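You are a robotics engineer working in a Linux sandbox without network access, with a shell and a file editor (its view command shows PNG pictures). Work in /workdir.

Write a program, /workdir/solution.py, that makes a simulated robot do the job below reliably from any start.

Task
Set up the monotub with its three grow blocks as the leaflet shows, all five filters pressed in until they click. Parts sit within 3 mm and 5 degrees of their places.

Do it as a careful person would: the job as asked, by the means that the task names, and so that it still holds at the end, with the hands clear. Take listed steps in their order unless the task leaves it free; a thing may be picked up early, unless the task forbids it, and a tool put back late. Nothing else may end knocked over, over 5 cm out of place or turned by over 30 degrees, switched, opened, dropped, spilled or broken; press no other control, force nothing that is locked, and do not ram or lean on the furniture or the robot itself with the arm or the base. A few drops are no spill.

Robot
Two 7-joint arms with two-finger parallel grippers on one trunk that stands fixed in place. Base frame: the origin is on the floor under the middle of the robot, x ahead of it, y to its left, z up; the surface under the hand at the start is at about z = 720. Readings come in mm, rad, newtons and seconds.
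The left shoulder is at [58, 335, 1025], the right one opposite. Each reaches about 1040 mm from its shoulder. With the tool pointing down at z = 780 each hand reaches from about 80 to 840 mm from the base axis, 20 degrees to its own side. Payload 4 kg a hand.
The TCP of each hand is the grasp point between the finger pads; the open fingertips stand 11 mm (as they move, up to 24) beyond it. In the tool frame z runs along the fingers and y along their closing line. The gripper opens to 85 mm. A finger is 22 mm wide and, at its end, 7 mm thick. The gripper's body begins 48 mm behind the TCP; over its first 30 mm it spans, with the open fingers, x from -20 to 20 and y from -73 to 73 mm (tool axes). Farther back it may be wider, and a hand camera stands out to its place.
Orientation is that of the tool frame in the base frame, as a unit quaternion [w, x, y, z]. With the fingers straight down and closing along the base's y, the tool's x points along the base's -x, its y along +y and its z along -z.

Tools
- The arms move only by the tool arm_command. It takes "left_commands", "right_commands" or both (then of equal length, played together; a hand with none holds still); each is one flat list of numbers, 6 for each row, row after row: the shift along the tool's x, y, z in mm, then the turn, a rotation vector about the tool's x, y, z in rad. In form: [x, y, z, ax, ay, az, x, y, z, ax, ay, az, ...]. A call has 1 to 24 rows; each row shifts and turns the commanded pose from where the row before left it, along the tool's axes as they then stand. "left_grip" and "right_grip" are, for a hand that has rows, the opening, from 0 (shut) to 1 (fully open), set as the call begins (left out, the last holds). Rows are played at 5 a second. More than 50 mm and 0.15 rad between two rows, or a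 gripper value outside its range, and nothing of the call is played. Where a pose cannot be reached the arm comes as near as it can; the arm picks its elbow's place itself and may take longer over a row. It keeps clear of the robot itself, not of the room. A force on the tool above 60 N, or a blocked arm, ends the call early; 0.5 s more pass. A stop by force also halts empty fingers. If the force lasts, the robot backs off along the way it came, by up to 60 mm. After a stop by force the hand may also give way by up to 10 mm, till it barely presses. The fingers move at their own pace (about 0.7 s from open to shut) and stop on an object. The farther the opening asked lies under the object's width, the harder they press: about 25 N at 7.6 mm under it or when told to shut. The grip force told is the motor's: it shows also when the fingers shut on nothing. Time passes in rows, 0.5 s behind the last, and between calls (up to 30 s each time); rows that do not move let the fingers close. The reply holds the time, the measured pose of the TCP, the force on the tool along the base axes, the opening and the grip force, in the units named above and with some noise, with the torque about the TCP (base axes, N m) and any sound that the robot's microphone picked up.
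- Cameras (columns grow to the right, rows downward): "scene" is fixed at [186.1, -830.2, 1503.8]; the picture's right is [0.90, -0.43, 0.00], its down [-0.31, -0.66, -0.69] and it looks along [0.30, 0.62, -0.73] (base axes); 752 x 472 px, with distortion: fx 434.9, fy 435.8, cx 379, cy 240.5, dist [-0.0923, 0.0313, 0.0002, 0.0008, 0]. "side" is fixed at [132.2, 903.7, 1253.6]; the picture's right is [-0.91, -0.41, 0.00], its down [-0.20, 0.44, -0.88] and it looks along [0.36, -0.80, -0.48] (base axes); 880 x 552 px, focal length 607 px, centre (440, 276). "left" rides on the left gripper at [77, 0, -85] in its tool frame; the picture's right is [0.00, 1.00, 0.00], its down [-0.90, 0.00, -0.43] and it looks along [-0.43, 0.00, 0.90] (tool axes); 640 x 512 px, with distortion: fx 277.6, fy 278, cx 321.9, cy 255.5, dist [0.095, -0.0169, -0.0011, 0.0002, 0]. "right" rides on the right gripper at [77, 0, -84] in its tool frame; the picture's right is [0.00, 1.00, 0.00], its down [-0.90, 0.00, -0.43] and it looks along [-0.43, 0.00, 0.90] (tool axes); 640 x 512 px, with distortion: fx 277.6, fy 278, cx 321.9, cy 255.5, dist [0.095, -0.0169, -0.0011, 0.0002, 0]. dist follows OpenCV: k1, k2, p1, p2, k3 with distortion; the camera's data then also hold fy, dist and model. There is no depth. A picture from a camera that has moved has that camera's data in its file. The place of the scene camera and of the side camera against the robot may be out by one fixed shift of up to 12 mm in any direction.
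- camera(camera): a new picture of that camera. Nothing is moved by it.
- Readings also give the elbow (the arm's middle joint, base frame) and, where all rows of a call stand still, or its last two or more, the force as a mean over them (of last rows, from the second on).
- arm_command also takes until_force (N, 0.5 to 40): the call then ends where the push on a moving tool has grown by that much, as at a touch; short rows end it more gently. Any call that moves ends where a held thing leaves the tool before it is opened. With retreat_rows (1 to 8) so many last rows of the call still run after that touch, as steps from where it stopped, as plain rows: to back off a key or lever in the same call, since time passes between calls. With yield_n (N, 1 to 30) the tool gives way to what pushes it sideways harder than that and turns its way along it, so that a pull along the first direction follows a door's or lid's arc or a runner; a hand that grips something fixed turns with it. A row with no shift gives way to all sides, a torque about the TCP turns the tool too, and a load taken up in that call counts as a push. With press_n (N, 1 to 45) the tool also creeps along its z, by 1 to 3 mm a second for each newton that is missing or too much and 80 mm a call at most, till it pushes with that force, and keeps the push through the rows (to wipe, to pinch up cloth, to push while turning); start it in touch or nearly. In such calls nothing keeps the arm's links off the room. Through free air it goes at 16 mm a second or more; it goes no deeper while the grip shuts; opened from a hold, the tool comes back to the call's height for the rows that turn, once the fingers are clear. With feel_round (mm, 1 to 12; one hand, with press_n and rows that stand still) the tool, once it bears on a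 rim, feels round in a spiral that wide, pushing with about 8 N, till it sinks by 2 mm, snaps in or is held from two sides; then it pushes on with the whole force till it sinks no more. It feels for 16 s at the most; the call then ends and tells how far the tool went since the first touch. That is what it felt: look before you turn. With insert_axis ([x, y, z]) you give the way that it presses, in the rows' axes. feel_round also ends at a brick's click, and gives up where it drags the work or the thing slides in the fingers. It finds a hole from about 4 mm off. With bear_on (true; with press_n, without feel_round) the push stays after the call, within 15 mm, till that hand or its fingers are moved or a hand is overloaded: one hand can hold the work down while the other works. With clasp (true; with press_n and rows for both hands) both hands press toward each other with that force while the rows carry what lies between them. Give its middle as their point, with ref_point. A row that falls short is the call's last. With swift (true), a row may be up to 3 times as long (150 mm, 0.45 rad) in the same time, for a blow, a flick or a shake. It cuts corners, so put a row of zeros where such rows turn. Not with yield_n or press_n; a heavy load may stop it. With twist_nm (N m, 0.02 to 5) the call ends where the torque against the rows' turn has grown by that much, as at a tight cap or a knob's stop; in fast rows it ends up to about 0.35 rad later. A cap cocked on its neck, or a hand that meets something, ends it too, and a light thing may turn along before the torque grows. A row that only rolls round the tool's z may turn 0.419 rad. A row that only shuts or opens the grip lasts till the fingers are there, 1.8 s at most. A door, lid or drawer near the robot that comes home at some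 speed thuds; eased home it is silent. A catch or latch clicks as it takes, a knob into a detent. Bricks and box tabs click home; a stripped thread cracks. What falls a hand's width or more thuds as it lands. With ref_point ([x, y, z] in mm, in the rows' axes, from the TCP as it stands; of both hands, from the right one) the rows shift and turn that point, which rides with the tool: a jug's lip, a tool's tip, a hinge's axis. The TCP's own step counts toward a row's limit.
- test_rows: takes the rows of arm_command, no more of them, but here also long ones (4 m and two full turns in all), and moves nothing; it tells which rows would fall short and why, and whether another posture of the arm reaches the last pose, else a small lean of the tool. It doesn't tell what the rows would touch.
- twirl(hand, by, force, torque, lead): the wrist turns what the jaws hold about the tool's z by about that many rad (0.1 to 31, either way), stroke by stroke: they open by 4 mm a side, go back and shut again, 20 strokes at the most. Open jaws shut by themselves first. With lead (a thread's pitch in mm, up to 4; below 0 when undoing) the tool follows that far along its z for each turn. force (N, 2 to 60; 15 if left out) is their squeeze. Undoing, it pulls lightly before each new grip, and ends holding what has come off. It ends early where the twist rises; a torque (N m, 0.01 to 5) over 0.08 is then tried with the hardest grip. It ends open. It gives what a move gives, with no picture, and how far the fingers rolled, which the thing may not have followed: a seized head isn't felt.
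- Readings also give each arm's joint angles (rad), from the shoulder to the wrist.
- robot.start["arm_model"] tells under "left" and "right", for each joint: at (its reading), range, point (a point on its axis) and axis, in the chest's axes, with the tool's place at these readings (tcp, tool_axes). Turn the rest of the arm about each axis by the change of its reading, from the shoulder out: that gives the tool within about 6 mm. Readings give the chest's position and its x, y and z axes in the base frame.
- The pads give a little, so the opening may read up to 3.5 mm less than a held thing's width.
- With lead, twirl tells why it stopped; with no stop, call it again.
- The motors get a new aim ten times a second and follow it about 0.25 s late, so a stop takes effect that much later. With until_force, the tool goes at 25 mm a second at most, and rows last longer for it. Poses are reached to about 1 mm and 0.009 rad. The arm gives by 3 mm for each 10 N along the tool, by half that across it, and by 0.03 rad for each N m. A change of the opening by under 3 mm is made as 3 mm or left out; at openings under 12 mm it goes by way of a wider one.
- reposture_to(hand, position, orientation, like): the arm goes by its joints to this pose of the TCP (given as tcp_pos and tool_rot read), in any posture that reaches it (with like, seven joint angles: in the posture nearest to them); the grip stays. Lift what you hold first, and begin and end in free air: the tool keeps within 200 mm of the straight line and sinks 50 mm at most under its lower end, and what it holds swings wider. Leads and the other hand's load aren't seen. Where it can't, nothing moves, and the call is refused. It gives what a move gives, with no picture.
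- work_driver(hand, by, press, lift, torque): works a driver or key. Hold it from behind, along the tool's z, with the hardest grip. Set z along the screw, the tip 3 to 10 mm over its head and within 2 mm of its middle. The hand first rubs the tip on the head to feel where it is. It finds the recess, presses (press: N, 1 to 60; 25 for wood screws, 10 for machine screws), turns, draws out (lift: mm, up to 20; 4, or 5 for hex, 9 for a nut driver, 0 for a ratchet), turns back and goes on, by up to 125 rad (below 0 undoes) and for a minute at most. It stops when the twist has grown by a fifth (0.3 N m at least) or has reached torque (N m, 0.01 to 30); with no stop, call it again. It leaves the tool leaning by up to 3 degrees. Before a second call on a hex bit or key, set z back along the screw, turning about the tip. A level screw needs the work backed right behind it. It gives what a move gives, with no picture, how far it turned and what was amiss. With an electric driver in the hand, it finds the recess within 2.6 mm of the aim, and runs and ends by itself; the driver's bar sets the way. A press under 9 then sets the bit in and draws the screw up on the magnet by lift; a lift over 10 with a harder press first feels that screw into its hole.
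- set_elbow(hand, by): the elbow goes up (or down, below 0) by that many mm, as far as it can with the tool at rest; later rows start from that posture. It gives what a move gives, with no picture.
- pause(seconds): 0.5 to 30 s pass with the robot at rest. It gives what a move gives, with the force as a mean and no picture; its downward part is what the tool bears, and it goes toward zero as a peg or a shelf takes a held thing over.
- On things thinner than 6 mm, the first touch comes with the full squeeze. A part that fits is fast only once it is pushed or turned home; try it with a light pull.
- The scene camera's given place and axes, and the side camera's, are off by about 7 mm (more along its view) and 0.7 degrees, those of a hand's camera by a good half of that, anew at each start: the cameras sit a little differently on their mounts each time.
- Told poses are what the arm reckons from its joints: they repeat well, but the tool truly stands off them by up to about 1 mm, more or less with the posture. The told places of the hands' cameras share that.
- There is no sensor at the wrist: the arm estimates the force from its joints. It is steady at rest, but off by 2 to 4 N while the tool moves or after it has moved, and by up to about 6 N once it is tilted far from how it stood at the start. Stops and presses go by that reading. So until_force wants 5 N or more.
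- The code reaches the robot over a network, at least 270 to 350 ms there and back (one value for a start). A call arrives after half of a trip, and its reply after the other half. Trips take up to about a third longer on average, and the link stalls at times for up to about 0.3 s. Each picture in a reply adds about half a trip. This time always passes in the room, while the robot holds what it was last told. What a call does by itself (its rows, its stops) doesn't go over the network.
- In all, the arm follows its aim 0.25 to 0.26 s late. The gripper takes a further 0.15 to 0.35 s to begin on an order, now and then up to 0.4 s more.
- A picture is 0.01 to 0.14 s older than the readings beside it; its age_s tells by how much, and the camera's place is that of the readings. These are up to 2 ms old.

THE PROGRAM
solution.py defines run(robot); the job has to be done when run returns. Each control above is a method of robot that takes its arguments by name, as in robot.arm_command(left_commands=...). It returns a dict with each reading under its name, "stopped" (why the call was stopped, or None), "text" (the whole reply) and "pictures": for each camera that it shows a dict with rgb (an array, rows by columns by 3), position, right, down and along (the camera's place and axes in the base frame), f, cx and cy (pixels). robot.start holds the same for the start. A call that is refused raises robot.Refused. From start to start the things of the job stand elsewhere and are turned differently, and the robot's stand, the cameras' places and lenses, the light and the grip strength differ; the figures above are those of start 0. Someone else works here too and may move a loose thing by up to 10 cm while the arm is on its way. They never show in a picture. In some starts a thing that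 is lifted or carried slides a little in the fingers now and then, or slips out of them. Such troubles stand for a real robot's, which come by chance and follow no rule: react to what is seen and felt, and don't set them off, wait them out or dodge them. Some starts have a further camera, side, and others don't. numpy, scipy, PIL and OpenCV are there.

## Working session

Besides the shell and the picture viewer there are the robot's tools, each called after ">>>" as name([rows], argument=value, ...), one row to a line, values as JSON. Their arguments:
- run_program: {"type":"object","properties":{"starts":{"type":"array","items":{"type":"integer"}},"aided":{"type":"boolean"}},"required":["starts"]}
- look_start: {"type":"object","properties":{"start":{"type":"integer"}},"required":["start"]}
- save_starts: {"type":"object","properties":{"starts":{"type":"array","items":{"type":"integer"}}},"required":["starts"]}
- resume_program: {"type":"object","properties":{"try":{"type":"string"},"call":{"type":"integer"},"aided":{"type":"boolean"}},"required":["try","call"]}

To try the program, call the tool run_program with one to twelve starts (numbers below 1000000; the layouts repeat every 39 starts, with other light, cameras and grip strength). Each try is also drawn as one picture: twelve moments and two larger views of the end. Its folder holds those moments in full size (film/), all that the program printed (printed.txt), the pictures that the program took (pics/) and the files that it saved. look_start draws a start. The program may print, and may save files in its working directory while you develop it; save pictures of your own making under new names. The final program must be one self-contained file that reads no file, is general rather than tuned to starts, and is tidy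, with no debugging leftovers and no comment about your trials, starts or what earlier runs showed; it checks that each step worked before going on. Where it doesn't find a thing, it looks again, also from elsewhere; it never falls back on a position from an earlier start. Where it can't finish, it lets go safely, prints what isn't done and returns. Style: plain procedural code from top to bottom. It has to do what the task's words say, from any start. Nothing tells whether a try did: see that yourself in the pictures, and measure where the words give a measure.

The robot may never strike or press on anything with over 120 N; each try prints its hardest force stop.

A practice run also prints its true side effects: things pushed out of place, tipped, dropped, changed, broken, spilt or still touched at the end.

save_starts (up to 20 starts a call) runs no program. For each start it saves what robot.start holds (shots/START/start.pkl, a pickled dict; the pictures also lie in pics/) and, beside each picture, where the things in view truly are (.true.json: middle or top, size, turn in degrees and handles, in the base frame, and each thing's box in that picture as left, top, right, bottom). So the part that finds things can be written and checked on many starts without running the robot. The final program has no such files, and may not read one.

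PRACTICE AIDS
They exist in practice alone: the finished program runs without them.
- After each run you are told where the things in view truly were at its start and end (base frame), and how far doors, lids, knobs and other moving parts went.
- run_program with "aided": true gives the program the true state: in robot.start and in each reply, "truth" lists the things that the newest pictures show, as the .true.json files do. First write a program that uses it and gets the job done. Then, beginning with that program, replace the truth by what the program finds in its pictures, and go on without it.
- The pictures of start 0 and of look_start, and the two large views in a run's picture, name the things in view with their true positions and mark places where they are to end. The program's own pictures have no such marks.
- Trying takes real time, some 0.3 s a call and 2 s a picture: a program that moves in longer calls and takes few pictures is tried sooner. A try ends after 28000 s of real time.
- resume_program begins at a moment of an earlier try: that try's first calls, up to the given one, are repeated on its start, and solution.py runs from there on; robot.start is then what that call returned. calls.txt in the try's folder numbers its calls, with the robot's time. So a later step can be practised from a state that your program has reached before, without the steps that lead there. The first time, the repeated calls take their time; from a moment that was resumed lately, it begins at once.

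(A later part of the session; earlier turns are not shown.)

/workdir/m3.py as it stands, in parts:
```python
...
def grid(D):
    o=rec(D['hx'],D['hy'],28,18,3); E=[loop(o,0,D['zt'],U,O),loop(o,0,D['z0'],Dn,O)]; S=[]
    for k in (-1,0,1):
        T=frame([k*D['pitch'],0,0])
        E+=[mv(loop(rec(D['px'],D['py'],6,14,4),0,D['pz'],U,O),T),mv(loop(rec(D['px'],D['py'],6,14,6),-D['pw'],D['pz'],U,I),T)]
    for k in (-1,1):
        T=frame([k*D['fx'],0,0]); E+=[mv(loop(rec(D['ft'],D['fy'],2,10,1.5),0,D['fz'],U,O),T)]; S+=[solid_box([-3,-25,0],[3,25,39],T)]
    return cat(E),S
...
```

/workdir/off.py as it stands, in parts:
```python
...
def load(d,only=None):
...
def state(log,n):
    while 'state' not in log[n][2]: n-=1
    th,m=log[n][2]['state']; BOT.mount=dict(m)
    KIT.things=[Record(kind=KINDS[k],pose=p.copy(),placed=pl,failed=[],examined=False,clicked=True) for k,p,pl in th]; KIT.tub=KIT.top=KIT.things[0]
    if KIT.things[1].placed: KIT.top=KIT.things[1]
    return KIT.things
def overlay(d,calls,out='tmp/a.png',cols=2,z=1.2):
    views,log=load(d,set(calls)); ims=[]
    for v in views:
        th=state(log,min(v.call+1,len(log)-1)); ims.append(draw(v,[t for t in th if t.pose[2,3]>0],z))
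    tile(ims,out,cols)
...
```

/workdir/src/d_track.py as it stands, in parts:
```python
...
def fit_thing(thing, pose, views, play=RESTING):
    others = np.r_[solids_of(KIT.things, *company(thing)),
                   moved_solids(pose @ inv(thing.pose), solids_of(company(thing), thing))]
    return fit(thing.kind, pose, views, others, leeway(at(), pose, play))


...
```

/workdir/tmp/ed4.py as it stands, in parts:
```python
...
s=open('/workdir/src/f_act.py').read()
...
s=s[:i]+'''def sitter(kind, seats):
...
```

```bash
cd /workdir && ls runs | tail -12; cat runs/021_start36/log.txt | cut -c1-200 | head -170; cat tmp/judge.py
```

```text
018_start15
019_start21
021_start1
021_start10
021_start12
021_start15
021_start18
021_start2
021_start20
021_start21
021_start28
021_start36
11 t20 search tub ('(589.0 -110.7 720.0 | -0.0 -0.0 163.3)', (0.73), (1.19), 1810)
11 t20 search lid ('(755.3 -451.5 720.0 | 0.0 -0.0 -98.5)', (0.68), (1.41), 782)
11 t20 search drain grid ('(888.8 152.9 720.0 | 0.0 0.0 -2.1)', (0.64), (1.44), 1406)
11 t20 search grow block ('(489.3 303.6 720.0 | -0.0 -0.0 71.9)', (0.93), (1.68), 240)
11 t20 search grow block ('(492.0 462.1 720.0 | 0.0 -0.0 24.7)', (0.91), (1.63), 180)
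11 t20 search grow block ('(666.6 427.8 720.0 | 0.0 -0.0 93.3)', (0.92), (1.55), 212)
11 t20 search vent filter ('(535.3 -357.1 720.0 | 0.0 0.0 -104.8)', (0.96), (1.66), 247)
11 t20 search vent filter ('(442.1 -374.4 720.0 | 0.0 -0.0 -106.1)', (0.91), (1.61), 196)
11 t20 search vent filter ('(506.0 169.7 720.0 | 0.0 -0.0 120.3)', (0.86), (1.55), 336)
11 t20 search vent filter ('(641.8 148.0 720.0 | -0.0 -0.0 83.7)', (0.86), (1.5), 406)
11 t20 search mist nozzle ('(501.1 -525.0 720.0 | 0.0 0.0 0.1)', (0.93), (1.7), 171)
11 t20 search humidity gauge ('(533.3 -429.6 720.0 | 0.0 0.0 0.6)', (0.95), (1.67), 330)
11 t20 search fan ('(583.2 -661.7 720.0 | -0.0 -0.0 80.5)', (0.88), (1.61), 275)
11 t20 search fan filter ('(519.7 -289.7 720.0 | 0.0 0.0 1.2)', (0.96), (1.79), 336)
11 t20 survey [('tub', '(588.9 -111.1 720.0 | 0.0 0.0 -16.8)'), ('lid', '(754.1 -451.6 720.0 | 0.0 -0.0 -98.6)'), ('drain grid', '(889.0 153.0 720.0 | 0.0 0.0 -2.3)'), ('grow block', '(489.3 303.5 720
11 t20 take drain grid left [ 88.   9. -16.] 26.8 30
14 t61 locate drain grid (-0.5 0.2 -0.0 | -0.0 0.0 0.0) 0.75 294
16 t64 locate drain grid (-0.0 0.3 -0.0 | -0.0 0.0 -0.0) 0.7 280
18 t68 locate drain grid (0.3 -0.0 0.0 | -0.0 0.0 -0.0) 0.72 257
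19 t70 width 9.5
21 t73 in hand drain grid (-0.1 0.2 1.7 | -0.5 -1.1 0.1) 0.59 193
25 t84 locate tub (0.0 0.2 0.0 | -0.0 0.0 -0.1) 0.85 342
25 t84 in hand drain grid (0.0 0.0 -0.1 | 0.1 -0.1 -0.1) 0.58 193
25 t84 put drain grid [73. 10. -0.] 1.0
28 t92 in hand drain grid (-0.1 0.2 0.0 | 0.4 0.1 -0.1) 0.56 192
33 t100 lowered (-0.0 0.5 2.4 | -0.0 0.2 -0.1) [ 0.8 -0.7  3.6]
37 t106 locate tub (0.4 0.1 0.0 | 0.0 -0.0 0.0) 0.76 415
37 t106 trim left 0.55 0.81 415
37 t106 SITS drain grid (0.0 -0.7 -0.6 | 0.0 0.1 -0.1) 0.86 319
37 t106 LEVEL drain grid (-0.1 -0.8 -0.0 | -0.0 0.0 -0.2) 0.86 328
37 t106 take grow block left [162.  10.  -0.] 19.9 70
40 t117 locate grow block (-0.1 0.3 0.0 | 0.0 -0.0 0.0) 0.93 54
42 t120 locate grow block (-0.0 -0.1 -0.0 | -0.0 -0.0 -0.0) 0.93 54
44 t123 locate grow block (-0.3 -0.1 -0.0 | -0.0 0.0 0.0) 0.76 54
44 t123 search grow block ('(489.0 303.2 720.0 | -0.0 0.0 71.9)', (0.78), (1.33), 54)
45 t126 width 54.7
47 t128 in hand grow block (-0.3 -0.0 0.3 | -0.0 -0.0 0.1) 0.77 54
49 t134 locate tub (-0.1 0.4 -0.0 | -0.0 0.0 0.0) 0.87 90
49 t134 in hand grow block (0.1 0.1 -0.2 | 0.2 -0.1 0.0) 0.74 54
49 t134 put grow block [75. 10. 11.] 6.4
52 t143 in hand grow block (3.7 -0.0 0.6 | -0.2 -0.3 -0.1) 0.76 54
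55 t149 lowered (0.0 -0.2 0.5 | 0.1 -0.1 0.1) [ 1.8 -0.5  2.3]
61 t158 locate tub (-0.3 -0.3 -0.0 | -0.0 -0.0 0.1) 0.88 258
61 t158 trim left -0.19 0.88 259
61 t158 SITS grow block (0.3 2.9 1.2 | -0.2 0.6 0.1) 0.93 54
61 t158 LEVEL grow block (0.7 3.2 0.0 | 0.0 0.0 0.1) 0.93 54
61 t158 take grow block right [-107.   20.  -12.] 28.1 70
64 t172 locate grow block (-0.0 -0.2 -0.0 | 0.0 -0.0 -0.0) 0.93 54
66 t175 locate grow block (0.2 -0.4 -0.0 | 0.0 -0.0 -0.0) 0.91 54
68 t178 locate grow block (0.2 0.2 0.0 | -0.0 0.0 -0.0) 0.85 50
69 t181 width 58.8
69 t181 SETBACK the fingers missed the grow block
83 t207 locate tub (0.2 -0.4 -0.0 | -0.0 0.0 -0.1) 0.84 834
83 t207 locate lid (-0.5 0.2 -0.0 | -0.0 -0.0 0.0) 0.92 437
83 t207 locate grow block (-0.4 -0.4 0.0 | 0.0 -0.0 0.1) 0.9 154
83 t207 locate grow block (0.2 -0.2 0.0 | -0.0 -0.0 0.2) 0.93 122
83 t207 locate vent filter (-0.2 0.3 -0.0 | -0.0 0.0 0.5) 0.92 191
83 t207 locate vent filter (-0.0 0.1 -0.0 | 0.0 0.0 0.1) 0.89 187
83 t207 locate vent filter (-0.2 0.5 0.0 | 0.0 -0.0 0.0) 0.8 146
83 t207 locate vent filter (-0.2 0.4 -0.0 | -0.0 0.0 0.1) 0.94 148
83 t207 locate mist nozzle (0.5 -0.0 0.0 | -0.0 0.0 -0.3) 0.85 90
83 t207 locate humidity gauge (0.4 0.2 0.0 | 0.0 0.0 -0.0) 0.96 265
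83 t207 locate fan (0.4 0.1 0.0 | -0.0 -0.0 0.2) 0.89 201
83 t207 locate fan filter (0.2 0.1 -0.0 | -0.0 0.0 -0.5) 0.95 252
83 t207 sightings [(0.61, array([514., -84., 750.])), (0.56, array([512., -84., 783.])), (0.43, array([508., -86., 816.])), (0.39, array([ 504., -118.,  750.])), (0.39, array([518., -50., 783.])), (0.
91 t240 tumble (497.3 -50.0 743.5 | 1.4 1.8 5.4) 0.29 0.6
91 t240 tumble (466.0 -73.4 768.4 | -130.9 85.7 -128.0) 0.36 0.6
91 t240 tumble (512.6 -85.2 791.5 | -180.0 -0.4 163.6) 0.87 0.61
91 t240 tumble (463.3 -84.7 765.9 | 164.7 -87.0 16.5) 0.38 0.59
91 t240 tumble (497.3 -140.8 812.4 | 89.9 0.2 170.8) 0.28 0.55
91 t240 tumble (489.2 -141.7 813.4 | -90.8 0.3 -25.6) 0.3 0.54
91 t240 tumble (490.5 -84.9 735.0 | -5.2 4.7 3.9) 0.37 0.6
91 t240 tumble (480.3 -79.6 742.6 | -9.9 22.5 -41.6) 0.26 0.58
91 t240 tumble (503.9 -98.0 817.5 | 160.9 3.9 160.8) 0.27 0.59
91 t240 tumble (465.7 -90.7 797.9 | -113.0 -38.8 -53.9) 0.24 0.6
91 t240 tumble (487.0 -60.5 762.5 | 33.3 -1.3 18.6) 0.33 0.58
91 t240 tumble (499.4 -74.9 789.7 | -76.1 14.7 166.6) 0.24 0.58
91 t240 speckles (512.6 -85.2 791.5 | -180.0 -0.3 163.6) 0.88 False
91 t240 speckles (512.6 -85.2 791.5 | 180.0 0.3 -16.4) 0.88 False
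91 t240 speckles (541.0 -93.6 764.4 | -179.1 -85.0 162.6) 0.63 False
91 t240 speckles (541.0 -93.6 764.4 | 179.1 85.0 -17.4) 0.63 False
91 t240 speckles (512.3 -85.2 732.0 | -0.0 0.3 -16.4) 0.87 [1.   0.28 0.26]
91 t240 speckles (512.3 -85.2 732.0 | 0.0 -0.3 163.6) 0.87 [0.26 0.99 0.99]
91 t240 speckles (484.1 -76.7 759.3 | -0.5 85.1 -17.1) 0.62 [0.13 0.08 0.08]
91 t240 speckles (484.1 -76.7 759.3 | 0.5 -85.1 162.9) 0.62 [0.09 0.14 0.15]
91 t240 EXAMINED grow block (512.3 -85.2 732.0 | -0.0 0.3 -16.4) 0.87
91 t240 take grow block left [74.  5.  8.] 29.2 70
94 t259 locate grow block (0.2 0.6 0.0 | -0.0 -0.0 0.1) 0.94 66
96 t261 locate grow block (-0.4 0.5 -0.0 | -0.0 0.0 0.0) 0.93 66
98 t265 locate grow block (0.1 0.0 -0.0 | -0.0 -0.0 0.0) 0.91 66
99 t267 width 57.6
101 t269 in hand grow block (-0.1 0.3 3.7 | 1.3 0.1 -0.1) 0.66 66
103 t273 locate tub (-0.2 0.5 -0.0 | -0.0 0.0 0.1) 0.81 110
103 t273 in hand grow block (0.1 0.6 -0.4 | 2.7 -0.3 0.2) 0.78 66
103 t273 put grow block [74.  5. 14.] 5.4
106 t282 in hand grow block (-0.0 0.2 -0.1 | 1.2 0.0 0.1) 0.83 66
109 t287 lowered (-0.7 -0.1 0.2 | -0.0 0.2 0.1) [ 1.9 -1.3 -0.2]
115 t296 locate tub (0.2 -0.1 0.0 | 0.0 0.0 -0.0) 0.87 248
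115 t296 trim left 0.47 0.88 247
115 t296 SITS grow block (1.0 -1.2 0.8 | -0.6 -0.4 0.8) 0.94 66
115 t296 LEVEL grow block (0.7 -0.8 0.0 | -0.0 -0.0 0.7) 0.94 66
115 t296 take grow block left [184.  15.   0.] 27.3 70
117 t302 locate grow block (-0.1 0.0 0.0 | -0.0 0.0 -0.4) 0.93 54
119 t305 locate grow block (0.2 -0.3 -0.0 | 0.0 0.0 0.0) 0.93 54
121 t308 locate grow block (-0.1 -2.0 -0.0 | -0.0 -0.0 0.0) 0.82 47
122 t311 width 55.3
124 t313 in hand grow block (-0.3 -0.0 1.1 | 0.0 0.4 -0.2) 0.8 54
127 t322 locate tub (-0.7 0.0 -0.0 | -0.0 -0.0 0.0) 0.79 64
127 t322 in hand grow block (0.0 0.1 -0.1 | 0.1 -0.0 0.0) 0.71 54
127 t322 put grow block [ 70.  14. -12.] 7.4
130 t331 in hand grow block (0.0 0.1 0.1 | 0.1 0.1 0.0) 0.68 54
133 t337 lowered (0.9 0.7 0.2 | 0.1 -0.2 -0.3) [ 2.1 -1.8 -1.9]
139 t346 locate tub (0.4 -0.1 -0.0 | -0.0 0.0 -0.1) 0.88 276
139 t346 trim left -0.12 0.88 276
139 t346 SITS grow block (-1.9 1.1 -0.0 | 0.7 0.4 -0.1) 0.94 66
139 t346 LEVEL grow block (-1.7 0.7 0.0 | 0.0 0.0 -0.2) 0.94 66
139 t346 take grow block left [115.  10.  -0.] 21.7 70
141 t352 locate grow block (0.3 -0.3 0.0 | 0.0 0.0 -0.1) 0.93 54
143 t354 locate grow block (-0.5 0.4 -0.0 | -0.0 0.0 -0.0) 0.91 54
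145 t358 locate grow block (0.1 0.0 -0.0 | 0.0 0.0 0.0) 0.82 54
146 t360 width 55.3
148 t362 in hand grow block (-0.5 -0.1 1.5 | 0.0 0.6 -0.2) 0.76 54
151 t372 locate tub (0.1 0.2 0.0 | -0.0 -0.0 -0.0) 0.8 403
151 t372 trim left 0.51 0.82 403
151 t372 in hand grow block (0.1 0.1 -0.1 | -0.0 -0.8 -0.1) 0.73 54
151 t372 put grow block [73. 10. -0.] 1.9
154 t381 in hand grow block (-4.5 0.1 -0.4 | 0.2 0.8 -0.0) 0.68 66
161 t392 lowered (0.1 -0.2 0.6 | -0.1 0.2 -0.0) [ 1.4 -1.  -4.2]
165 t397 locate tub (0.0 -0.3 0.0 | -0.0 0.0 0.0) 0.85 447
165 t397 trim left 0.03 0.85 447
165 t397 SITS grow block (0.2 -5.1 0.9 | -0.8 0.0 -0.5) 0.94 66
165 t397 LEVEL grow block (0.2 -4.6 0.0 | -0.0 0.0 -0.5) 0.93 54
165 t397 take grow block right [-107.   -0.    0.] 4.4 70
168 t411 locate grow block (-0.0 -0.4 0.0 | 0.0 0.0 -0.0) 0.94 66
170 t414 locate grow block (-0.1 -0.1 -0.0 | 0.0 -0.0 -0.0) 0.94 66
172 t417 locate grow block (0.3 -0.1 -0.0 | -0.0 -0.0 0.0) 0.93 66
173 t420 width 54.7
175 t422 in hand grow block (-0.1 0.0 0.1 | -0.0 -0.7 -0.0) 0.89 66
177 t426 locate tub (-0.0 -0.9 0.0 | 0.0 -0.0 -0.1) 0.86 402
177 t426 trim right 0.05 0.86 402
177 t426 in hand grow block (-0.1 -0.0 0.0 | -0.0 0.0 0.0) 0.87 66
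177 t426 put grow block [-107.    1.   -0.] 0.1
180 t433 in hand grow block (0.0 0.0 0.1 | -0.0 0.0 -0.0) 0.9 66
187 t444 lowered (-0.1 -0.2 0.7 | -0.2 0.2 -0.4) [-0.6  1.4 -3.2]
191 t449 locate tub (0.0 0.1 0.0 | 0.0 -0.0 -0.0) 0.83 441
191 t449 trim right 0.42 0.85 441
191 t449 SITS grow block (0.1 0.7 0.3 | 0.6 -0.1 -0.3) 0.94 66
191 t449 LEVEL grow block (-0.1 0.4 0.0 | 0.0 -0.0 -0.3) 0.94 66
191 t449 take vent filter right [-284.   -5.    0.] 26.0 52
194 t460 locate vent filter (-0.1 0.0 0.0 | 0.0 0.0 -0.4) 0.84 87
196 t463 locate vent filter (-0.1 0.2 0.0 | -0.0 0.0 -0.0) 0.89 85
198 t466 locate vent filter (0.1 0.2 -0.0 | -0.0 0.0 -0.1) 0.86 77
199 t469 width 36.7
201 t471 in hand vent filter (-0.3 -0.1 -0.1 | -0.2 -0.2 -0.0) 0.75 77
203 t477 locate tub (-0.4 0.2 0.0 | -0.0 -0.0 0.0) 0.81 188
203 t477 in hand vent filter (0.0 -0.0 -0.0 | 0.0 -0.1 0.1) 0.75 77
203 t477 put vent filter [-193.   -3.  -45.] 15.0
205 t484 locate tub (0.6 0.4 -0.0 | -0.0 -0.0 0.1) 0.67 250
208 t490 locate tub (-0.5 -0.4 0.0 | -0.0 -0.0 -0.1) 0.85 188
208 t490 in hand vent filter (0.0 0.0 -0.0 | 0.0 -0.0 0.1) 0.75 77
212 t502 entered (1.9 -0.1 0.1 | -0.3 -0.3 -0.2) [ 4.7  1.8 -0.4]
220 t512 pressed 8 snap [array([16.2, -1.2, -2.9]), array([-15.2,   6.3,   7.6])]
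233 t534 locate tub (-1.0 0.6 0.0 | -0.0 -0.0 -1.7) 0.69 89
233 t534 SITS vent filter (0.6 0.1 0.2 | -0.3 0.8 0.7) 0.9 69
233 t534 take vent filter right [-286.   -0.   -0.] 14.0 52
235 t543 locate vent filter (-0.0 0.4 0.0 | -0.0 0.0 -0.5) 0.89 87
237 t545 locate vent filter (-0.1 -0.0 0.0 | -0.0 0.0 0.1) 0.88 85
239 t549 locate vent filter (-0.0 0.2 0.0 | 0.0 0.0 0.1) 0.88 81
240 t551 width 36.7
242 t553 in hand vent filter (0.1 0.1 0.2 | 0.3 -0.3 -0.3) 0.77 81
"""final errors from the last truth of each part in an aided run, and a digest of the log"""
import sys,re,glob,pickle,numpy as np
def rot(a): a=np.radians(a); return np.array([[np.cos(a),np.sin(a)],[-np.sin(a),np.cos(a)]])
def errors(T):
    def one(n): return [t for t in T if t['name']==n]
    if not one('monotub'): return 'no tub'
    tub=one('monotub')[0]; out=[]
    def loc(t,b): return rot(b['yaw'])@(np.array(t['centre'][:2])-b['centre'][:2])
    def rep(tag,t,b,spots,z,per=180):
        p=loc(t,b); e=min(np.linalg.norm(p-s) for s in np.array(spots,float)); a=abs((t['yaw']-b['yaw']+per/2)%per-per/2) if per else 0
        dz=t['centre'][2]-z
        out.append('%s%.1f'%(tag,e)+('/a%.0f'%a if a>2 else '')+('/z%+.0f'%dz if abs(dz)>1 else '')+('!!' if e>3 or a>5 or abs(dz)>2 else ''))
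    for t in one('drain grid'): rep('G',t,tub,[(0,0)],744)
    for t in one('grow block'): rep('B',t,tub,[(0,0),(82.5,0),(-82.5,0)],762)
    for t in one('vent filter'): rep('V',t,tub,[(x,y) for x in(-158,158) for y in(-45,45)],812,0)
    for lid in one('monotub lid'):
        rep('L',lid,tub,[(0,0)],860)
        for t in one('mist nozzle'): rep('N',t,lid,[(-88,-50),(88,50)],867,0)
        for t in one('humidity gauge'): rep('H',t,lid,[(-88,42),(88,-42)],859,0)
        for t in one('air fan'): rep('F',t,lid,[(85,0),(-85,0)],866,90)
        for t in one('fan filter'): rep('C',t,lid,[(85,0),(-85,0)],881,0)
    return ' '.join(out)+('' if len(out)==13 else ' (%d)'%len(out))
for d in sorted(sum([glob.glob(a) for a in sys.argv[1:]],[]),key=lambda d:int(d.split('start')[-1])):
    L=open(d+'/log.txt').read().split('\n')
    takes=sum(' take ' in l for l in L); 
    ev=[l.split()[0]+':'+' '.join(l.split()[2:])[:50] for l in L if re.search('SETBACK|felt|Traceback|Error|UNFLIP|SHORT|PULL|REFUSED',l)]
    st=[l for l in L if ' stopped ' in l and 'left the tool' not in l]
    log=pickle.load(open(d+'/log.pkl','rb')); T={}
    for nm,kw,r in log[-2:]:
        if kw.get('camera') in('scene','side'):
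            for t in r.get('truth') or []: T[(t['name'],tuple(t['centre']))]=t
    print(d[5:],'takes',takes,'rises',sum(' search ' in l and int(l.split()[0])>14 for l in L),'stops',len(st),'|',errors(list(T.values())) if T else '')
    if ev: print('     ',ev[:14])
```

```bash
cd /workdir && cat > tmp/gridmove.py <<'E'
import sys,glob,pickle,numpy as np
def rot(a): a=np.radians(a); return np.array([[np.cos(a),np.sin(a)],[-np.sin(a),np.cos(a)]])
for d in sorted(sum([glob.glob(a) for a in sys.argv[1:]],[]),key=lambda d:int(d.split('start')[-1])):
    log=pickle.load(open(d+'/log.pkl','rb')); L=open(d+'/log.txt').read().split('\n')
    marks={int(l.split()[0]):l.split()[2]+l.split()[3][0] for l in L if ' SITS ' in l}
    tub=None; out=[]; last=None
    for k,(nm,kw,r) in enumerate(log):
        T=r.get('truth') or []
        for t in T:
            if t['name']=='monotub': tub=t
        for t in T:
            if t['name']=='drain grid' and tub and abs(t['centre'][2]-744)<2:
                p=rot(tub['yaw'])@(np.array(t['centre'][:2])-tub['centre'][:2])
                if np.abs(p).max()<10 and (k in marks):
                    out.append('%d%s(%.1f %.1f)'%(k,marks[k][-1],*p))
    print(d[5:],' '.join(out))
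E
python3 tmp/gridmove.py 'runs/021*' 'runs/01[0-9]*' | cut -c1-260; python3 - <<'E'
import pickle
log=pickle.load(open('/workdir/runs/021_start36/log.pkl','rb'))
print(log[-1][2]['truth'][:5])
E
```

```text
011_start0 35d(0.0 0.0)
014_start0 37d(0.0 1.0)
012_start0 35d(-2.0 2.0) 59d(1.0 1.0) 83d(2.0 3.0) 107d(3.0 3.0) 131d(2.0 3.0) 155d(2.0 2.0)
016_start0 56d(-2.0 1.0) 84g(0.0 0.0) 111g(0.0 0.0) 133g(0.0 0.0) 177v(1.0 -0.0) 222v(1.0 1.0) 264v(1.0 -0.0) 308v(0.0 1.0) 333l(0.0 1.0) 355m(0.0 1.0) 530h(0.0 1.0) 552f(0.0 1.0) 622f(1.0 -0.0)
021_start1 41d(0.0 0.0) 74g(2.0 -0.0) 169g(0.0 0.0) 197g(0.0 0.0) 240v(0.0 0.0) 285v(0.0 0.0) 328v(0.0 0.0) 370v(0.0 0.0) 395l(0.0 0.0) 417m(0.0 0.0) 439h(0.0 0.0) 459f(0.0 0.0) 491f(0.0 0.0)
014_start1 55d(-1.0 -1.0) 77g(-2.0 -1.0) 118g(-2.0 -1.0) 157g(-2.0 -1.0) 196v(-2.0 -1.0) 235v(-1.0 -1.0) 274v(-2.0 0.0) 357v(-2.0 0.0) 380l(-2.0 0.0) 400m(-2.0 0.0) 421h(-2.0 0.0) 440f(-2.0 0.0) 480f(-1.0 0.0)
012_start1 43d(2.0 3.0) 67d(-4.0 1.0) 99d(-4.0 3.0) 123d(-1.0 2.0) 147d(-1.0 3.0) 171d(-1.0 2.0) 192g(0.0 2.0) 212g(0.0 2.0)
013_start1 39d(-1.0 0.0) 65g(-2.0 0.0) 88g(-1.0 0.0) 129g(-1.0 0.0)
021_start2 40d(-1.2 -3.9) 66d(-0.1 -1.0) 97g(-2.0 -0.9) 131g(-0.1 -1.0) 159g(-0.1 -1.0) 208v(-0.1 -2.0) 249v(-0.1 -1.0) 295v(-0.1 -1.0) 337v(0.9 -1.1) 361l(0.9 -1.1) 384m(0.9 -1.1) 406h(0.9 -1.1) 433f(0.9 -1.1) 473f(0.9 -1.1)
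015_start2 
015_start3 57d(-0.9 0.3) 84g(-2.2 -0.3) 108g(-1.3 -0.6) 127g(-1.3 -0.6) 178v(-2.2 -0.3) 222v(-0.9 0.3) 263v(-1.3 -0.6) 299v(-2.2 -0.3) 320l(-2.2 -0.3) 341m(-2.2 -0.3) 364h(-2.2 -0.3) 385f(-2.2 -0.3) 425f(-2.2 -0.3)
016_start4 44d(-1.0 -0.1) 69g(1.1 -0.9) 101g(0.1 -1.0) 123g(0.1 -1.0) 168v(0.1 -1.0) 215v(0.1 -1.0) 259v(0.1 -1.0) 302v(0.1 -1.0) 325l(0.1 -1.0) 346m(0.1 -1.0) 369h(0.1 -1.0) 387f(0.1 -1.0) 417f(0.0 0.0)
015_start4 36d(0.1 -1.0) 62g(2.1 -0.7) 88g(1.1 -0.9) 110g(1.1 -0.9) 211v(2.2 -1.7) 251v(2.1 -0.7)
015_start5 58d(-0.3 1.0) 131g(-0.3 1.0) 157g(-0.3 1.0) 200g(-0.3 1.0) 240v(-0.3 1.0) 276v(-0.3 1.0) 314v(-0.3 1.0) 350v(-0.3 1.0) 375l(-0.3 1.0) 399m(-0.3 1.0) 419h(-0.3 1.0) 439f(-0.3 1.0) 476f(-0.3 1.0)
012_start5 36d(-0.9 2.9) 60d(2.1 -3.5) 84d(2.8 -2.3) 108d(2.5 -1.3) 129g(2.5 -1.3)
013_start5 39d(-1.0 -0.3) 64g(-2.9 -0.9) 85g(-1.9 -0.6) 107g(-1.9 -0.6)
015_start6 36d(0.0 0.0) 59g(2.0 -0.0) 99g(2.0 -0.0) 119g(2.0 -0.0) 162v(2.0 -0.0) 206v(2.0 -0.0) 250v(2.0 -0.0) 292v(2.0 -0.0) 310l(2.0 -0.0)
015_start7 33d(-1.8 -3.6) 55d(-0.0 2.2) 80d(4.5 0.0) 107d(4.0 1.4) 134d(0.0 0.0)
016_start7 45d(-0.9 0.4) 156d(1.3 0.5) 182g(-0.9 0.4) 209g(0.0 0.0) 235g(0.4 0.9) 282v(-0.9 0.4) 330v(-0.9 0.4) 441v(-0.9 0.4) 747v(-0.9 0.4) 772l(-0.9 0.4) 793m(-0.9 0.4) 813h(-0.9 0.4) 835f(-0.9 0.4) 868f(-0.9 0.4)
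015_start8 53d(-0.1 1.4) 79g(-1.5 1.3) 101g(-1.5 1.3) 121g(-1.5 1.3) 163v(-1.5 1.3) 212v(-1.5 1.3) 252v(-1.5 1.3) 290v(-1.4 -0.0) 311l(-2.1 0.6) 331m(-2.1 0.6) 347h(-2.1 0.6) 367f(-2.1 0.6) 412f(-1.5 1.4)
015_start9 37d(-1.0 1.0) 61g(1.0 1.0) 88g(1.0 1.0) 114g(1.0 1.0) 158v(1.0 1.0) 200v(2.0 1.0) 240v(1.0 1.0) 279v(2.0 1.0) 302l(2.0 1.0) 324m(2.0 1.0) 342h(2.0 1.0) 363f(2.0 1.0) 396f(1.0 1.0)
021_start10 37d(1.0 -0.0) 62g(-1.0 0.0) 86g(-1.0 0.0) 110g(-1.0 0.0) 153v(-1.0 0.0) 197v(-1.0 1.0) 240v(-1.0 1.0) 284v(-1.0 0.0) 309l(-1.0 0.0) 335m(-1.0 0.0) 362h(-1.0 0.0) 381f(-1.0 0.0) 414f(-1.0 0.0)
015_start10 39d(0.0 0.0) 61g(-1.0 0.0) 83g(-1.0 0.0) 107g(-1.0 0.0) 147v(0.0 0.0) 189v(-1.0 0.0) 228v(-1.0 0.0) 267v(0.0 0.0) 285l(0.0 0.0) 302m(0.0 0.0) 320h(0.0 0.0) 340f(0.0 0.0) 375f(-1.0 -0.0)
015_start11 56d(2.4 1.5) 82d(0.7 -1.2) 108g(-0.2 -1.0) 130g(0.7 -1.2) 158g(0.7 -1.2) 203v(-0.2 -1.0) 245v(-0.2 -1.0) 290v(-0.2 -1.0) 330v(-0.2 -1.0) 350l(-0.2 -1.0) 367m(-0.2 -1.0) 385h(-0.2 -1.0) 408f(-0.2 -1.0) 445f(-0.2 -1.0)
021_start12 40d(0.0 0.0) 68g(-2.0 -0.1) 92g(-2.0 -0.1) 114g(-2.0 -0.1) 159v(-2.0 -0.1) 205v(-2.0 -0.1) 248v(-2.0 -0.1) 291v(-2.0 -0.1) 318l(-2.0 -0.1) 338m(-2.0 -0.1) 356h(-2.0 -0.1) 376f(-2.0 -0.1) 409f(-2.0 -0.1)
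015_start12 35d(0.1 -1.0) 58g(1.1 -0.9) 79g(1.1 -0.9) 103g(1.1 -0.9) 145v(1.0 0.1) 188v(1.1 -0.9) 228v(1.1 -0.9) 268v(1.0 0.1) 289l(1.0 0.1) 310m(1.0 0.1) 327h(1.0 0.1) 362f(1.0 0.1) 397f(1.1 -0.9)
015_start13 33d(0.1 -1.4) 56g(2.3 -1.9) 77g(1.6 -1.3) 97g(1.6 -1.3) 144v(3.0 -1.1) 203v(2.3 -1.9)
017_start14 36d(1.4 0.3) 61g(-0.8 0.6) 90g(-0.3 1.4) 121g(-0.3 1.4) 167v(-0.8 0.6) 211v(0.6 0.8) 257v(-0.8 0.6) 299v(-0.8 0.6) 320l(-0.8 0.6) 342m(-0.8 0.6) 360h(-0.8 0.6) 382f(-0.8 0.6) 429f(0.6 0.8)
021_start15 39d(0.8 1.2) 63g(-1.2 0.8) 92g(-1.2 0.8) 119g(-1.2 0.8) 164v(-1.4 1.7) 208v(-1.2 0.8) 254v(-1.2 0.8) 296v(-1.2 0.8) 321l(-1.2 0.8) 350m(-1.2 0.8) 370h(-1.2 0.8) 391f(-1.2 0.8) 425f(-1.2 0.8)
[{'name': 'monotub', 'centre': [589.0, -117.0, 785.0], 'size': [290.0, 200.0, 130.0], 'yaw': 162.0, 'tilt': 0, 'foot_top_z': [720.0, 850.0]}, {'name': 'drain grid', 'centre': [589.0, -120.0, 744.0], 'size': [276.0, 186.0, 40.0], 'yaw': -18.0, 'tilt': 0, 'foot_top_z': [724.0, 764.0]}, {'name': 'grow block', 'centre': [589.0, -118.0, 762.0], 'size': [55.0, 130.0, 60.0], 'yaw': -19.0, 'tilt': 0, 'foot_top_z': [732.0, 792.0]}, {'name': 'grow block', 'centre': [510.0, -95.0, 762.0], 'size': [55.0, 130.0, 60.0], 'yaw': 163.0, 'tilt': 0, 'foot_top_z': [732.0, 792.0]}, {'name': 'grow block', 'centre': [665.0, -144.0, 762.0], 'size': [55.0, 130.0, 60.0], 'yaw': 162.0, 'tilt': 0, 'foot_top_z': [732.0, 792.0]}]Traceback (most recent call last):
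  File "/workdir/tmp/gridmove.py", line 4, in <module>
    log=pickle.load(open(d+'/log.pkl','rb')); L=open(d+'/log.txt').read().split('\n')
                                                ~~~~^^^^^^^^^^^^^^
FileNotFoundError: [Errno 2] No such file or directory: 'runs/018_start15/log.txt'
```

```bash
cd /workdir && cat off.py | head -70; grep -h "in hand grow" runs/021*/log.txt | awk '{gsub(/[()|]/,""); if ($7>1||$7<-1) print}' | head -40
```

```text
"""offline helpers"""
import sys, os, glob, pickle, json, time
import numpy as np, cv2
src=''.join(open(f).read() for f in sorted(glob.glob('/workdir/src/*.py')))
exec(compile(src,'src','exec'))
np.set_printoptions(precision=2,suppress=True,linewidth=220)
def note(*a): print(*a)
def reset(start):
    BOT.tool={}; BOT.heard=''; BOT.gain={h:np.ones(3) for h in HANDS}; BOT.mount={h:MOUNT.copy() for h in HANDS}; keep(start)
def load(d,only=None):
    log=pickle.load(open(d+'/log.pkl','rb')); reset(log[0][2])
    files={c:sorted(glob.glob(f'{d}/pics/*_{c}.png')) for c in HANDS}; idx={c:0 for c in HANDS}; out=[]; truth={}
    for n,(name,kw,r) in enumerate(log):
        if 'left_tcp_pos' in r: keep(r)
        for c,p in r['pictures'].items():
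            if c not in HANDS or idx[c]>=len(files[c]): continue
            f=files[c][idx[c]]; idx[c]+=1
            if only is not None and n not in only: continue
            p=dict(p,rgb=cv2.imread(f)[:,:,::-1]); v=view_of(c,p); v.file=f; v.call=n; v.truth=r.get('truth'); v.reply=BOT.reply; out.append(v)
    return out,log
NAMES={'monotub':TUB,'drain grid':GRID,'grow block':BLOCK,'monotub lid':LID,'vent filter':VENT,'mist nozzle':NOZZLE,'humidity gauge':GAUGE,'air fan':FAN,'fan filter':CAP}
def layout(s):
    T={}
    for f in glob.glob(f'/workdir/shots/{s%39}/pics/*.true.json'):
        for t in json.load(open(f))['things']:
            if t['name'] in NAMES: T[(t['name'],tuple(t['centre']))]=t
    return list(T.values())
def tile(ims,out,cols):
    H=max(i.shape[0] for i in ims);W=max(i.shape[1] for i in ims)
    ims=[cv2.copyMakeBorder(i,0,H-i.shape[0],0,W-i.shape[1],0) for i in ims]
    while len(ims)%cols: ims.append(ims[0]*0)
    cv2.imwrite(out,np.vstack([np.hstack(ims[i:i+cols]) for i in range(0,len(ims),cols)]))
def draw(v,things,z=1.,crop=None,size=None,pads=False,others=None):
    sets=[seen_edges(v,t.kind,t.pose,solids_of(others or things,t)) for t in things]+([moved_edges(v.tool,PAD_STRIPS)] if pads else [])
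    E=np.concatenate(sets); im=np.clip(v.image[:,:,::-1]*1.15,0,255).astype(np.uint8); lo=np.zeros(2); hi=np.array([640,512.])
    if len(E):
        uv=project(v,E[:,0]); o,w,_=compare(v,E,1.5)
        if crop: lo=np.maximum(uv.min(0)-crop,0); hi=np.minimum(uv.max(0)+crop,hi); z=size/max(hi-lo)
    im=cv2.warpAffine(im,np.array([[z,0,-lo[0]*z],[0,z,-lo[1]*z]]),tuple(((hi-lo)*z).astype(int)),flags=cv2.INTER_CUBIC)
    if len(E):
        for q,ww in zip(uv,w): cv2.circle(im,tuple(np.round((q-lo)*z*8).astype(int)),9,(0,255,0) if ww>0.2 else (0,0,255),-1,cv2.LINE_AA,3)
    return im
def show(T): return f'{T[:3,3].round(1)} {Rotation.from_matrix(T[:3,:3]).as_euler("ZYX",degrees=True).round(1)}'
def truth_pose(t):
    k=NAMES[t['name']]; c=t['centre']
    return at(c[0],c[1],t['foot_top_z'][0])@rz(t['yaw'])
def match(kind,pose,T):
    c=[t for t in T if NAMES[t['name']] is kind]
    t=min(c,key=lambda t:norm(np.array(t['centre'][:2])-pose[:2,3])); P=truth_pose(t)
    per=kind.period or 1e-6
    return pose[:3,3]-P[:3,3],(heading(pose[:3,0])-t['yaw']+per/2)%per-per/2
KINDS={k.name:k for k in NAMES.values()}
def state(log,n):
    while 'state' not in log[n][2]: n-=1
    th,m=log[n][2]['state']; BOT.mount=dict(m)
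    KIT.things=[Record(kind=KINDS[k],pose=p.copy(),placed=pl,failed=[],examined=False,clicked=True) for k,p,pl in th]; KIT.tub=KIT.top=KIT.things[0]
    if KIT.things[1].placed: KIT.top=KIT.things[1]
    return KIT.things
def overlay(d,calls,out='tmp/a.png',cols=2,z=1.2):
    views,log=load(d,set(calls)); ims=[]
    for v in views:
        th=state(log,min(v.call+1,len(log)-1)); ims.append(draw(v,[t for t in th if t.pose[2,3]>0],z))
    tile(ims,out,cols)
def tail(d,pat='',skip='search|survey'):
    import re
    for l in open(d+'/log.txt'):
        if re.search(pat,l) and not re.search(skip,l): print(l.rstrip()[:170])
52 t143 in hand grow block 3.7 -0.0 0.6  -0.2 -0.3 -0.1 0.76 54
154 t381 in hand grow block -4.5 0.1 -0.4  0.2 0.8 -0.0 0.68 66
```

```bash
cd /workdir && export OPENBLAS_NUM_THREADS=1 && python3 - <<'E'
from off import *
overlay('runs/021_start36',[49,52,151,154],z=1.2)
E
```

```text
(no output)
```

View /workdir/tmp/a.png

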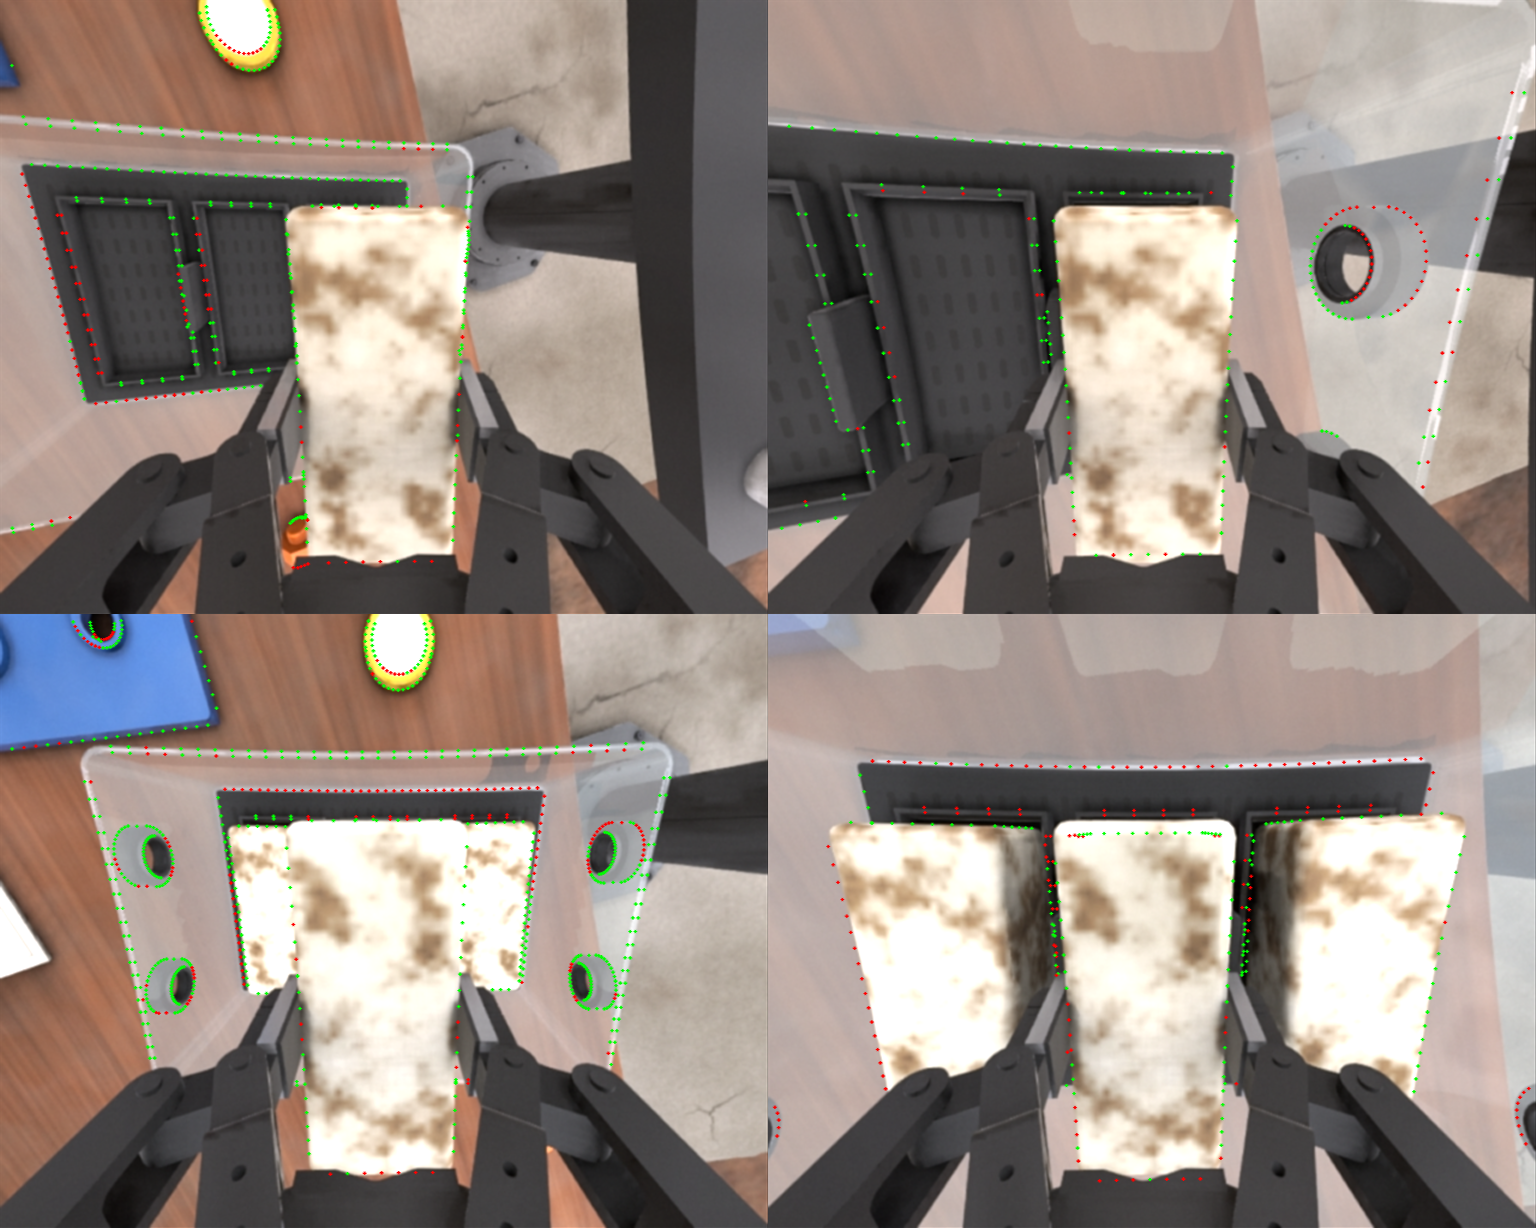

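```bash
cd /workdir && export OPENBLAS_NUM_THREADS=1 && cat > tmp/gridcam.py <<'E'
import sys; sys.path.insert(0,'/workdir')
from off import *
import off
off.note=lambda *a:None
for d in sorted(sum([glob.glob(a) for a in sys.argv[1:]],[]),key=lambda d:int(d.split('start')[-1])):
    L=open(d+'/log.txt').read().split('\n')
    marks={int(l.split()[0]):l.split()[3][0] for l in L if re_ok(l)} if 0 else {int(l.split()[0]):('c' if ' CHECK ' in l else l.split()[3][0]) for l in L if (' SITS drain' in l or ' SITS grow' in l or ' CHECK ' in l)}
    views,log=load(d,set(marks)); out=[]
    for v in views:
        th=state(log,min(v.call+1,len(log)-1)); tub=th[0]; grid=th[2]
        r=fit_thing(tub,tub.pose,[v]); T=r.pose
        g=fit_thing(grid,grid.pose,[v]); e=(inv(T)@g.pose)[:2,3]
        s='%s[%.1f %.1f'%(marks[v.call],*e)
        if marks[v.call]!='d':
            bl=[]
            for b in th[3:6]:
                if b.placed:
                    p=(inv(T)@fit_thing(b,b.pose,[v]).pose)[:2,3]; k=round(p[0]/82.5)
                    bl.append((k,'%+d:%.1f,%.1f'%(k,p[0]-82.5*k,p[1])))
            s+=' '+' '.join(x for _,x in sorted(bl))
        out.append(s+']')
    print(d[9:],' '.join(out))
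E
python3 tmp/gridcam.py 'runs/021*'
```

```text
start1 d[0.0 0.1] g[-1.7 0.0 +1:-0.1,-0.9] g[0.1 0.2 -1:1.2,0.6 +1:1.6,-0.8] g[-0.0 0.4 -1:1.0,0.7 +0:0.3,-0.2 +1:1.6,-0.7] c[0.1 -0.2 -1:1.3,0.8 +0:0.4,0.0 +1:1.9,-0.5]
start2 d[-0.7 -4.0] d[0.1 -1.1] g[-1.4 -1.0 +1:-0.8,-0.8] g[0.1 -1.1 -1:0.2,-0.4 +1:0.5,-1.0] g[0.1 -0.9 -1:0.2,-0.3 +0:-0.4,-1.8 +1:0.5,-0.8] c[1.1 -1.3 -1:0.8,-0.0 +0:0.1,-1.7 +1:1.6,-0.6]
start10 d[-0.7 -0.2] g[1.2 -0.3 -1:-0.0,-1.0] g[0.8 -0.3 -1:-0.6,-1.0 +1:-0.9,-0.4] g[1.1 -0.3 -1:-0.2,-0.9 +0:-0.4,-0.6 +1:-0.6,-0.3] c[1.1 -0.6 -1:-0.2,-0.7 +0:-0.4,-0.3 +1:-0.6,-0.1]
start12 d[0.1 -0.3] g[-2.0 -0.3 +1:-0.6,0.3] g[-1.8 -0.2 -1:1.2,-0.5 +1:-0.7,0.2] g[-1.6 -0.2 -1:1.2,-0.6 +0:0.3,-0.6 +1:-0.4,0.3] c[-1.8 -0.5 -1:1.3,-0.5 +0:0.2,-0.7 +1:-0.5,0.4]
start15 d[-0.5 -0.6] g[1.4 -0.6 -1:0.7,-0.2] g[0.9 -0.6 -1:0.3,-0.4 +1:-1.5,-0.5] g[1.1 -0.6 -1:0.4,-0.2 +0:-0.5,-0.4 +1:-1.4,-0.5] c[1.0 -0.9 -1:0.3,-0.2 +0:-0.5,-0.6 +1:-1.4,-0.3]
start18 d[0.9 0.7] g[-1.4 0.6 +1:-0.3,0.5] g[-0.8 0.6 -1:1.1,0.3 +1:-0.2,0.4] g[-0.7 0.7 -1:1.2,0.1 +0:-0.6,0.7 +1:-0.1,0.4] c[-0.7 0.4 -1:1.0,0.4 +0:-0.9,0.8 +1:-0.0,0.6]
start20 d[-0.7 -0.1] g[0.3 -0.2 -1:-0.6,-0.3] g[0.0 -0.1 -1:-1.0,-0.2 +1:-1.1,0.0] g[0.1 0.0 -1:-0.5,-0.2 +0:-0.8,-0.6 +1:-0.8,0.2] c[0.9 0.1 -1:-0.3,0.0 +0:-0.4,-0.4 +1:-0.1,0.3]
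start21 d[1.0 -3.9] d[0.6 0.2] g[0.7 0.5 +1:2.4,-0.6] g[1.7 0.3 -1:1.1,-0.1 +1:2.9,-0.5] g[0.8 0.4 -1:0.7,-0.2 +0:-0.2,-0.5 +1:2.3,-0.5] c[1.1 0.0 -1:0.8,0.1 +0:-0.2,-0.1 +1:2.6,-0.1]
start28 d[-0.9 0.0] g[0.4 -0.0 -1:-0.9,-1.2] g[0.3 -0.1 -1:-1.4,-1.3 +1:-1.5,-1.2] g[0.7 0.0 -1:-0.7,-1.2 +0:-1.2,0.4 +1:-1.3,-1.2] c[1.0 -0.1 -1:-0.7,-1.0 +0:-1.1,0.6 +1:-1.4,-0.9]
start36 d[-0.1 -0.8] g[-0.4 0.1 ] g[1.3 0.2 -1:0.6,-1.1] g[0.8 0.3 -1:0.2,-1.1 +1:-1.7,0.2] g[0.6 -1.8 -1:-0.2,-3.9 +1:-2.2,-2.2] g[0.4 -2.3 -1:-0.2,-3.4 +0:-0.1,0.0 +1:-2.3,-1.6] c[1.0 -1.9 -1:0.2,-3.5 +0:0.2,0.0 +1:-2.4,-1.6]
```

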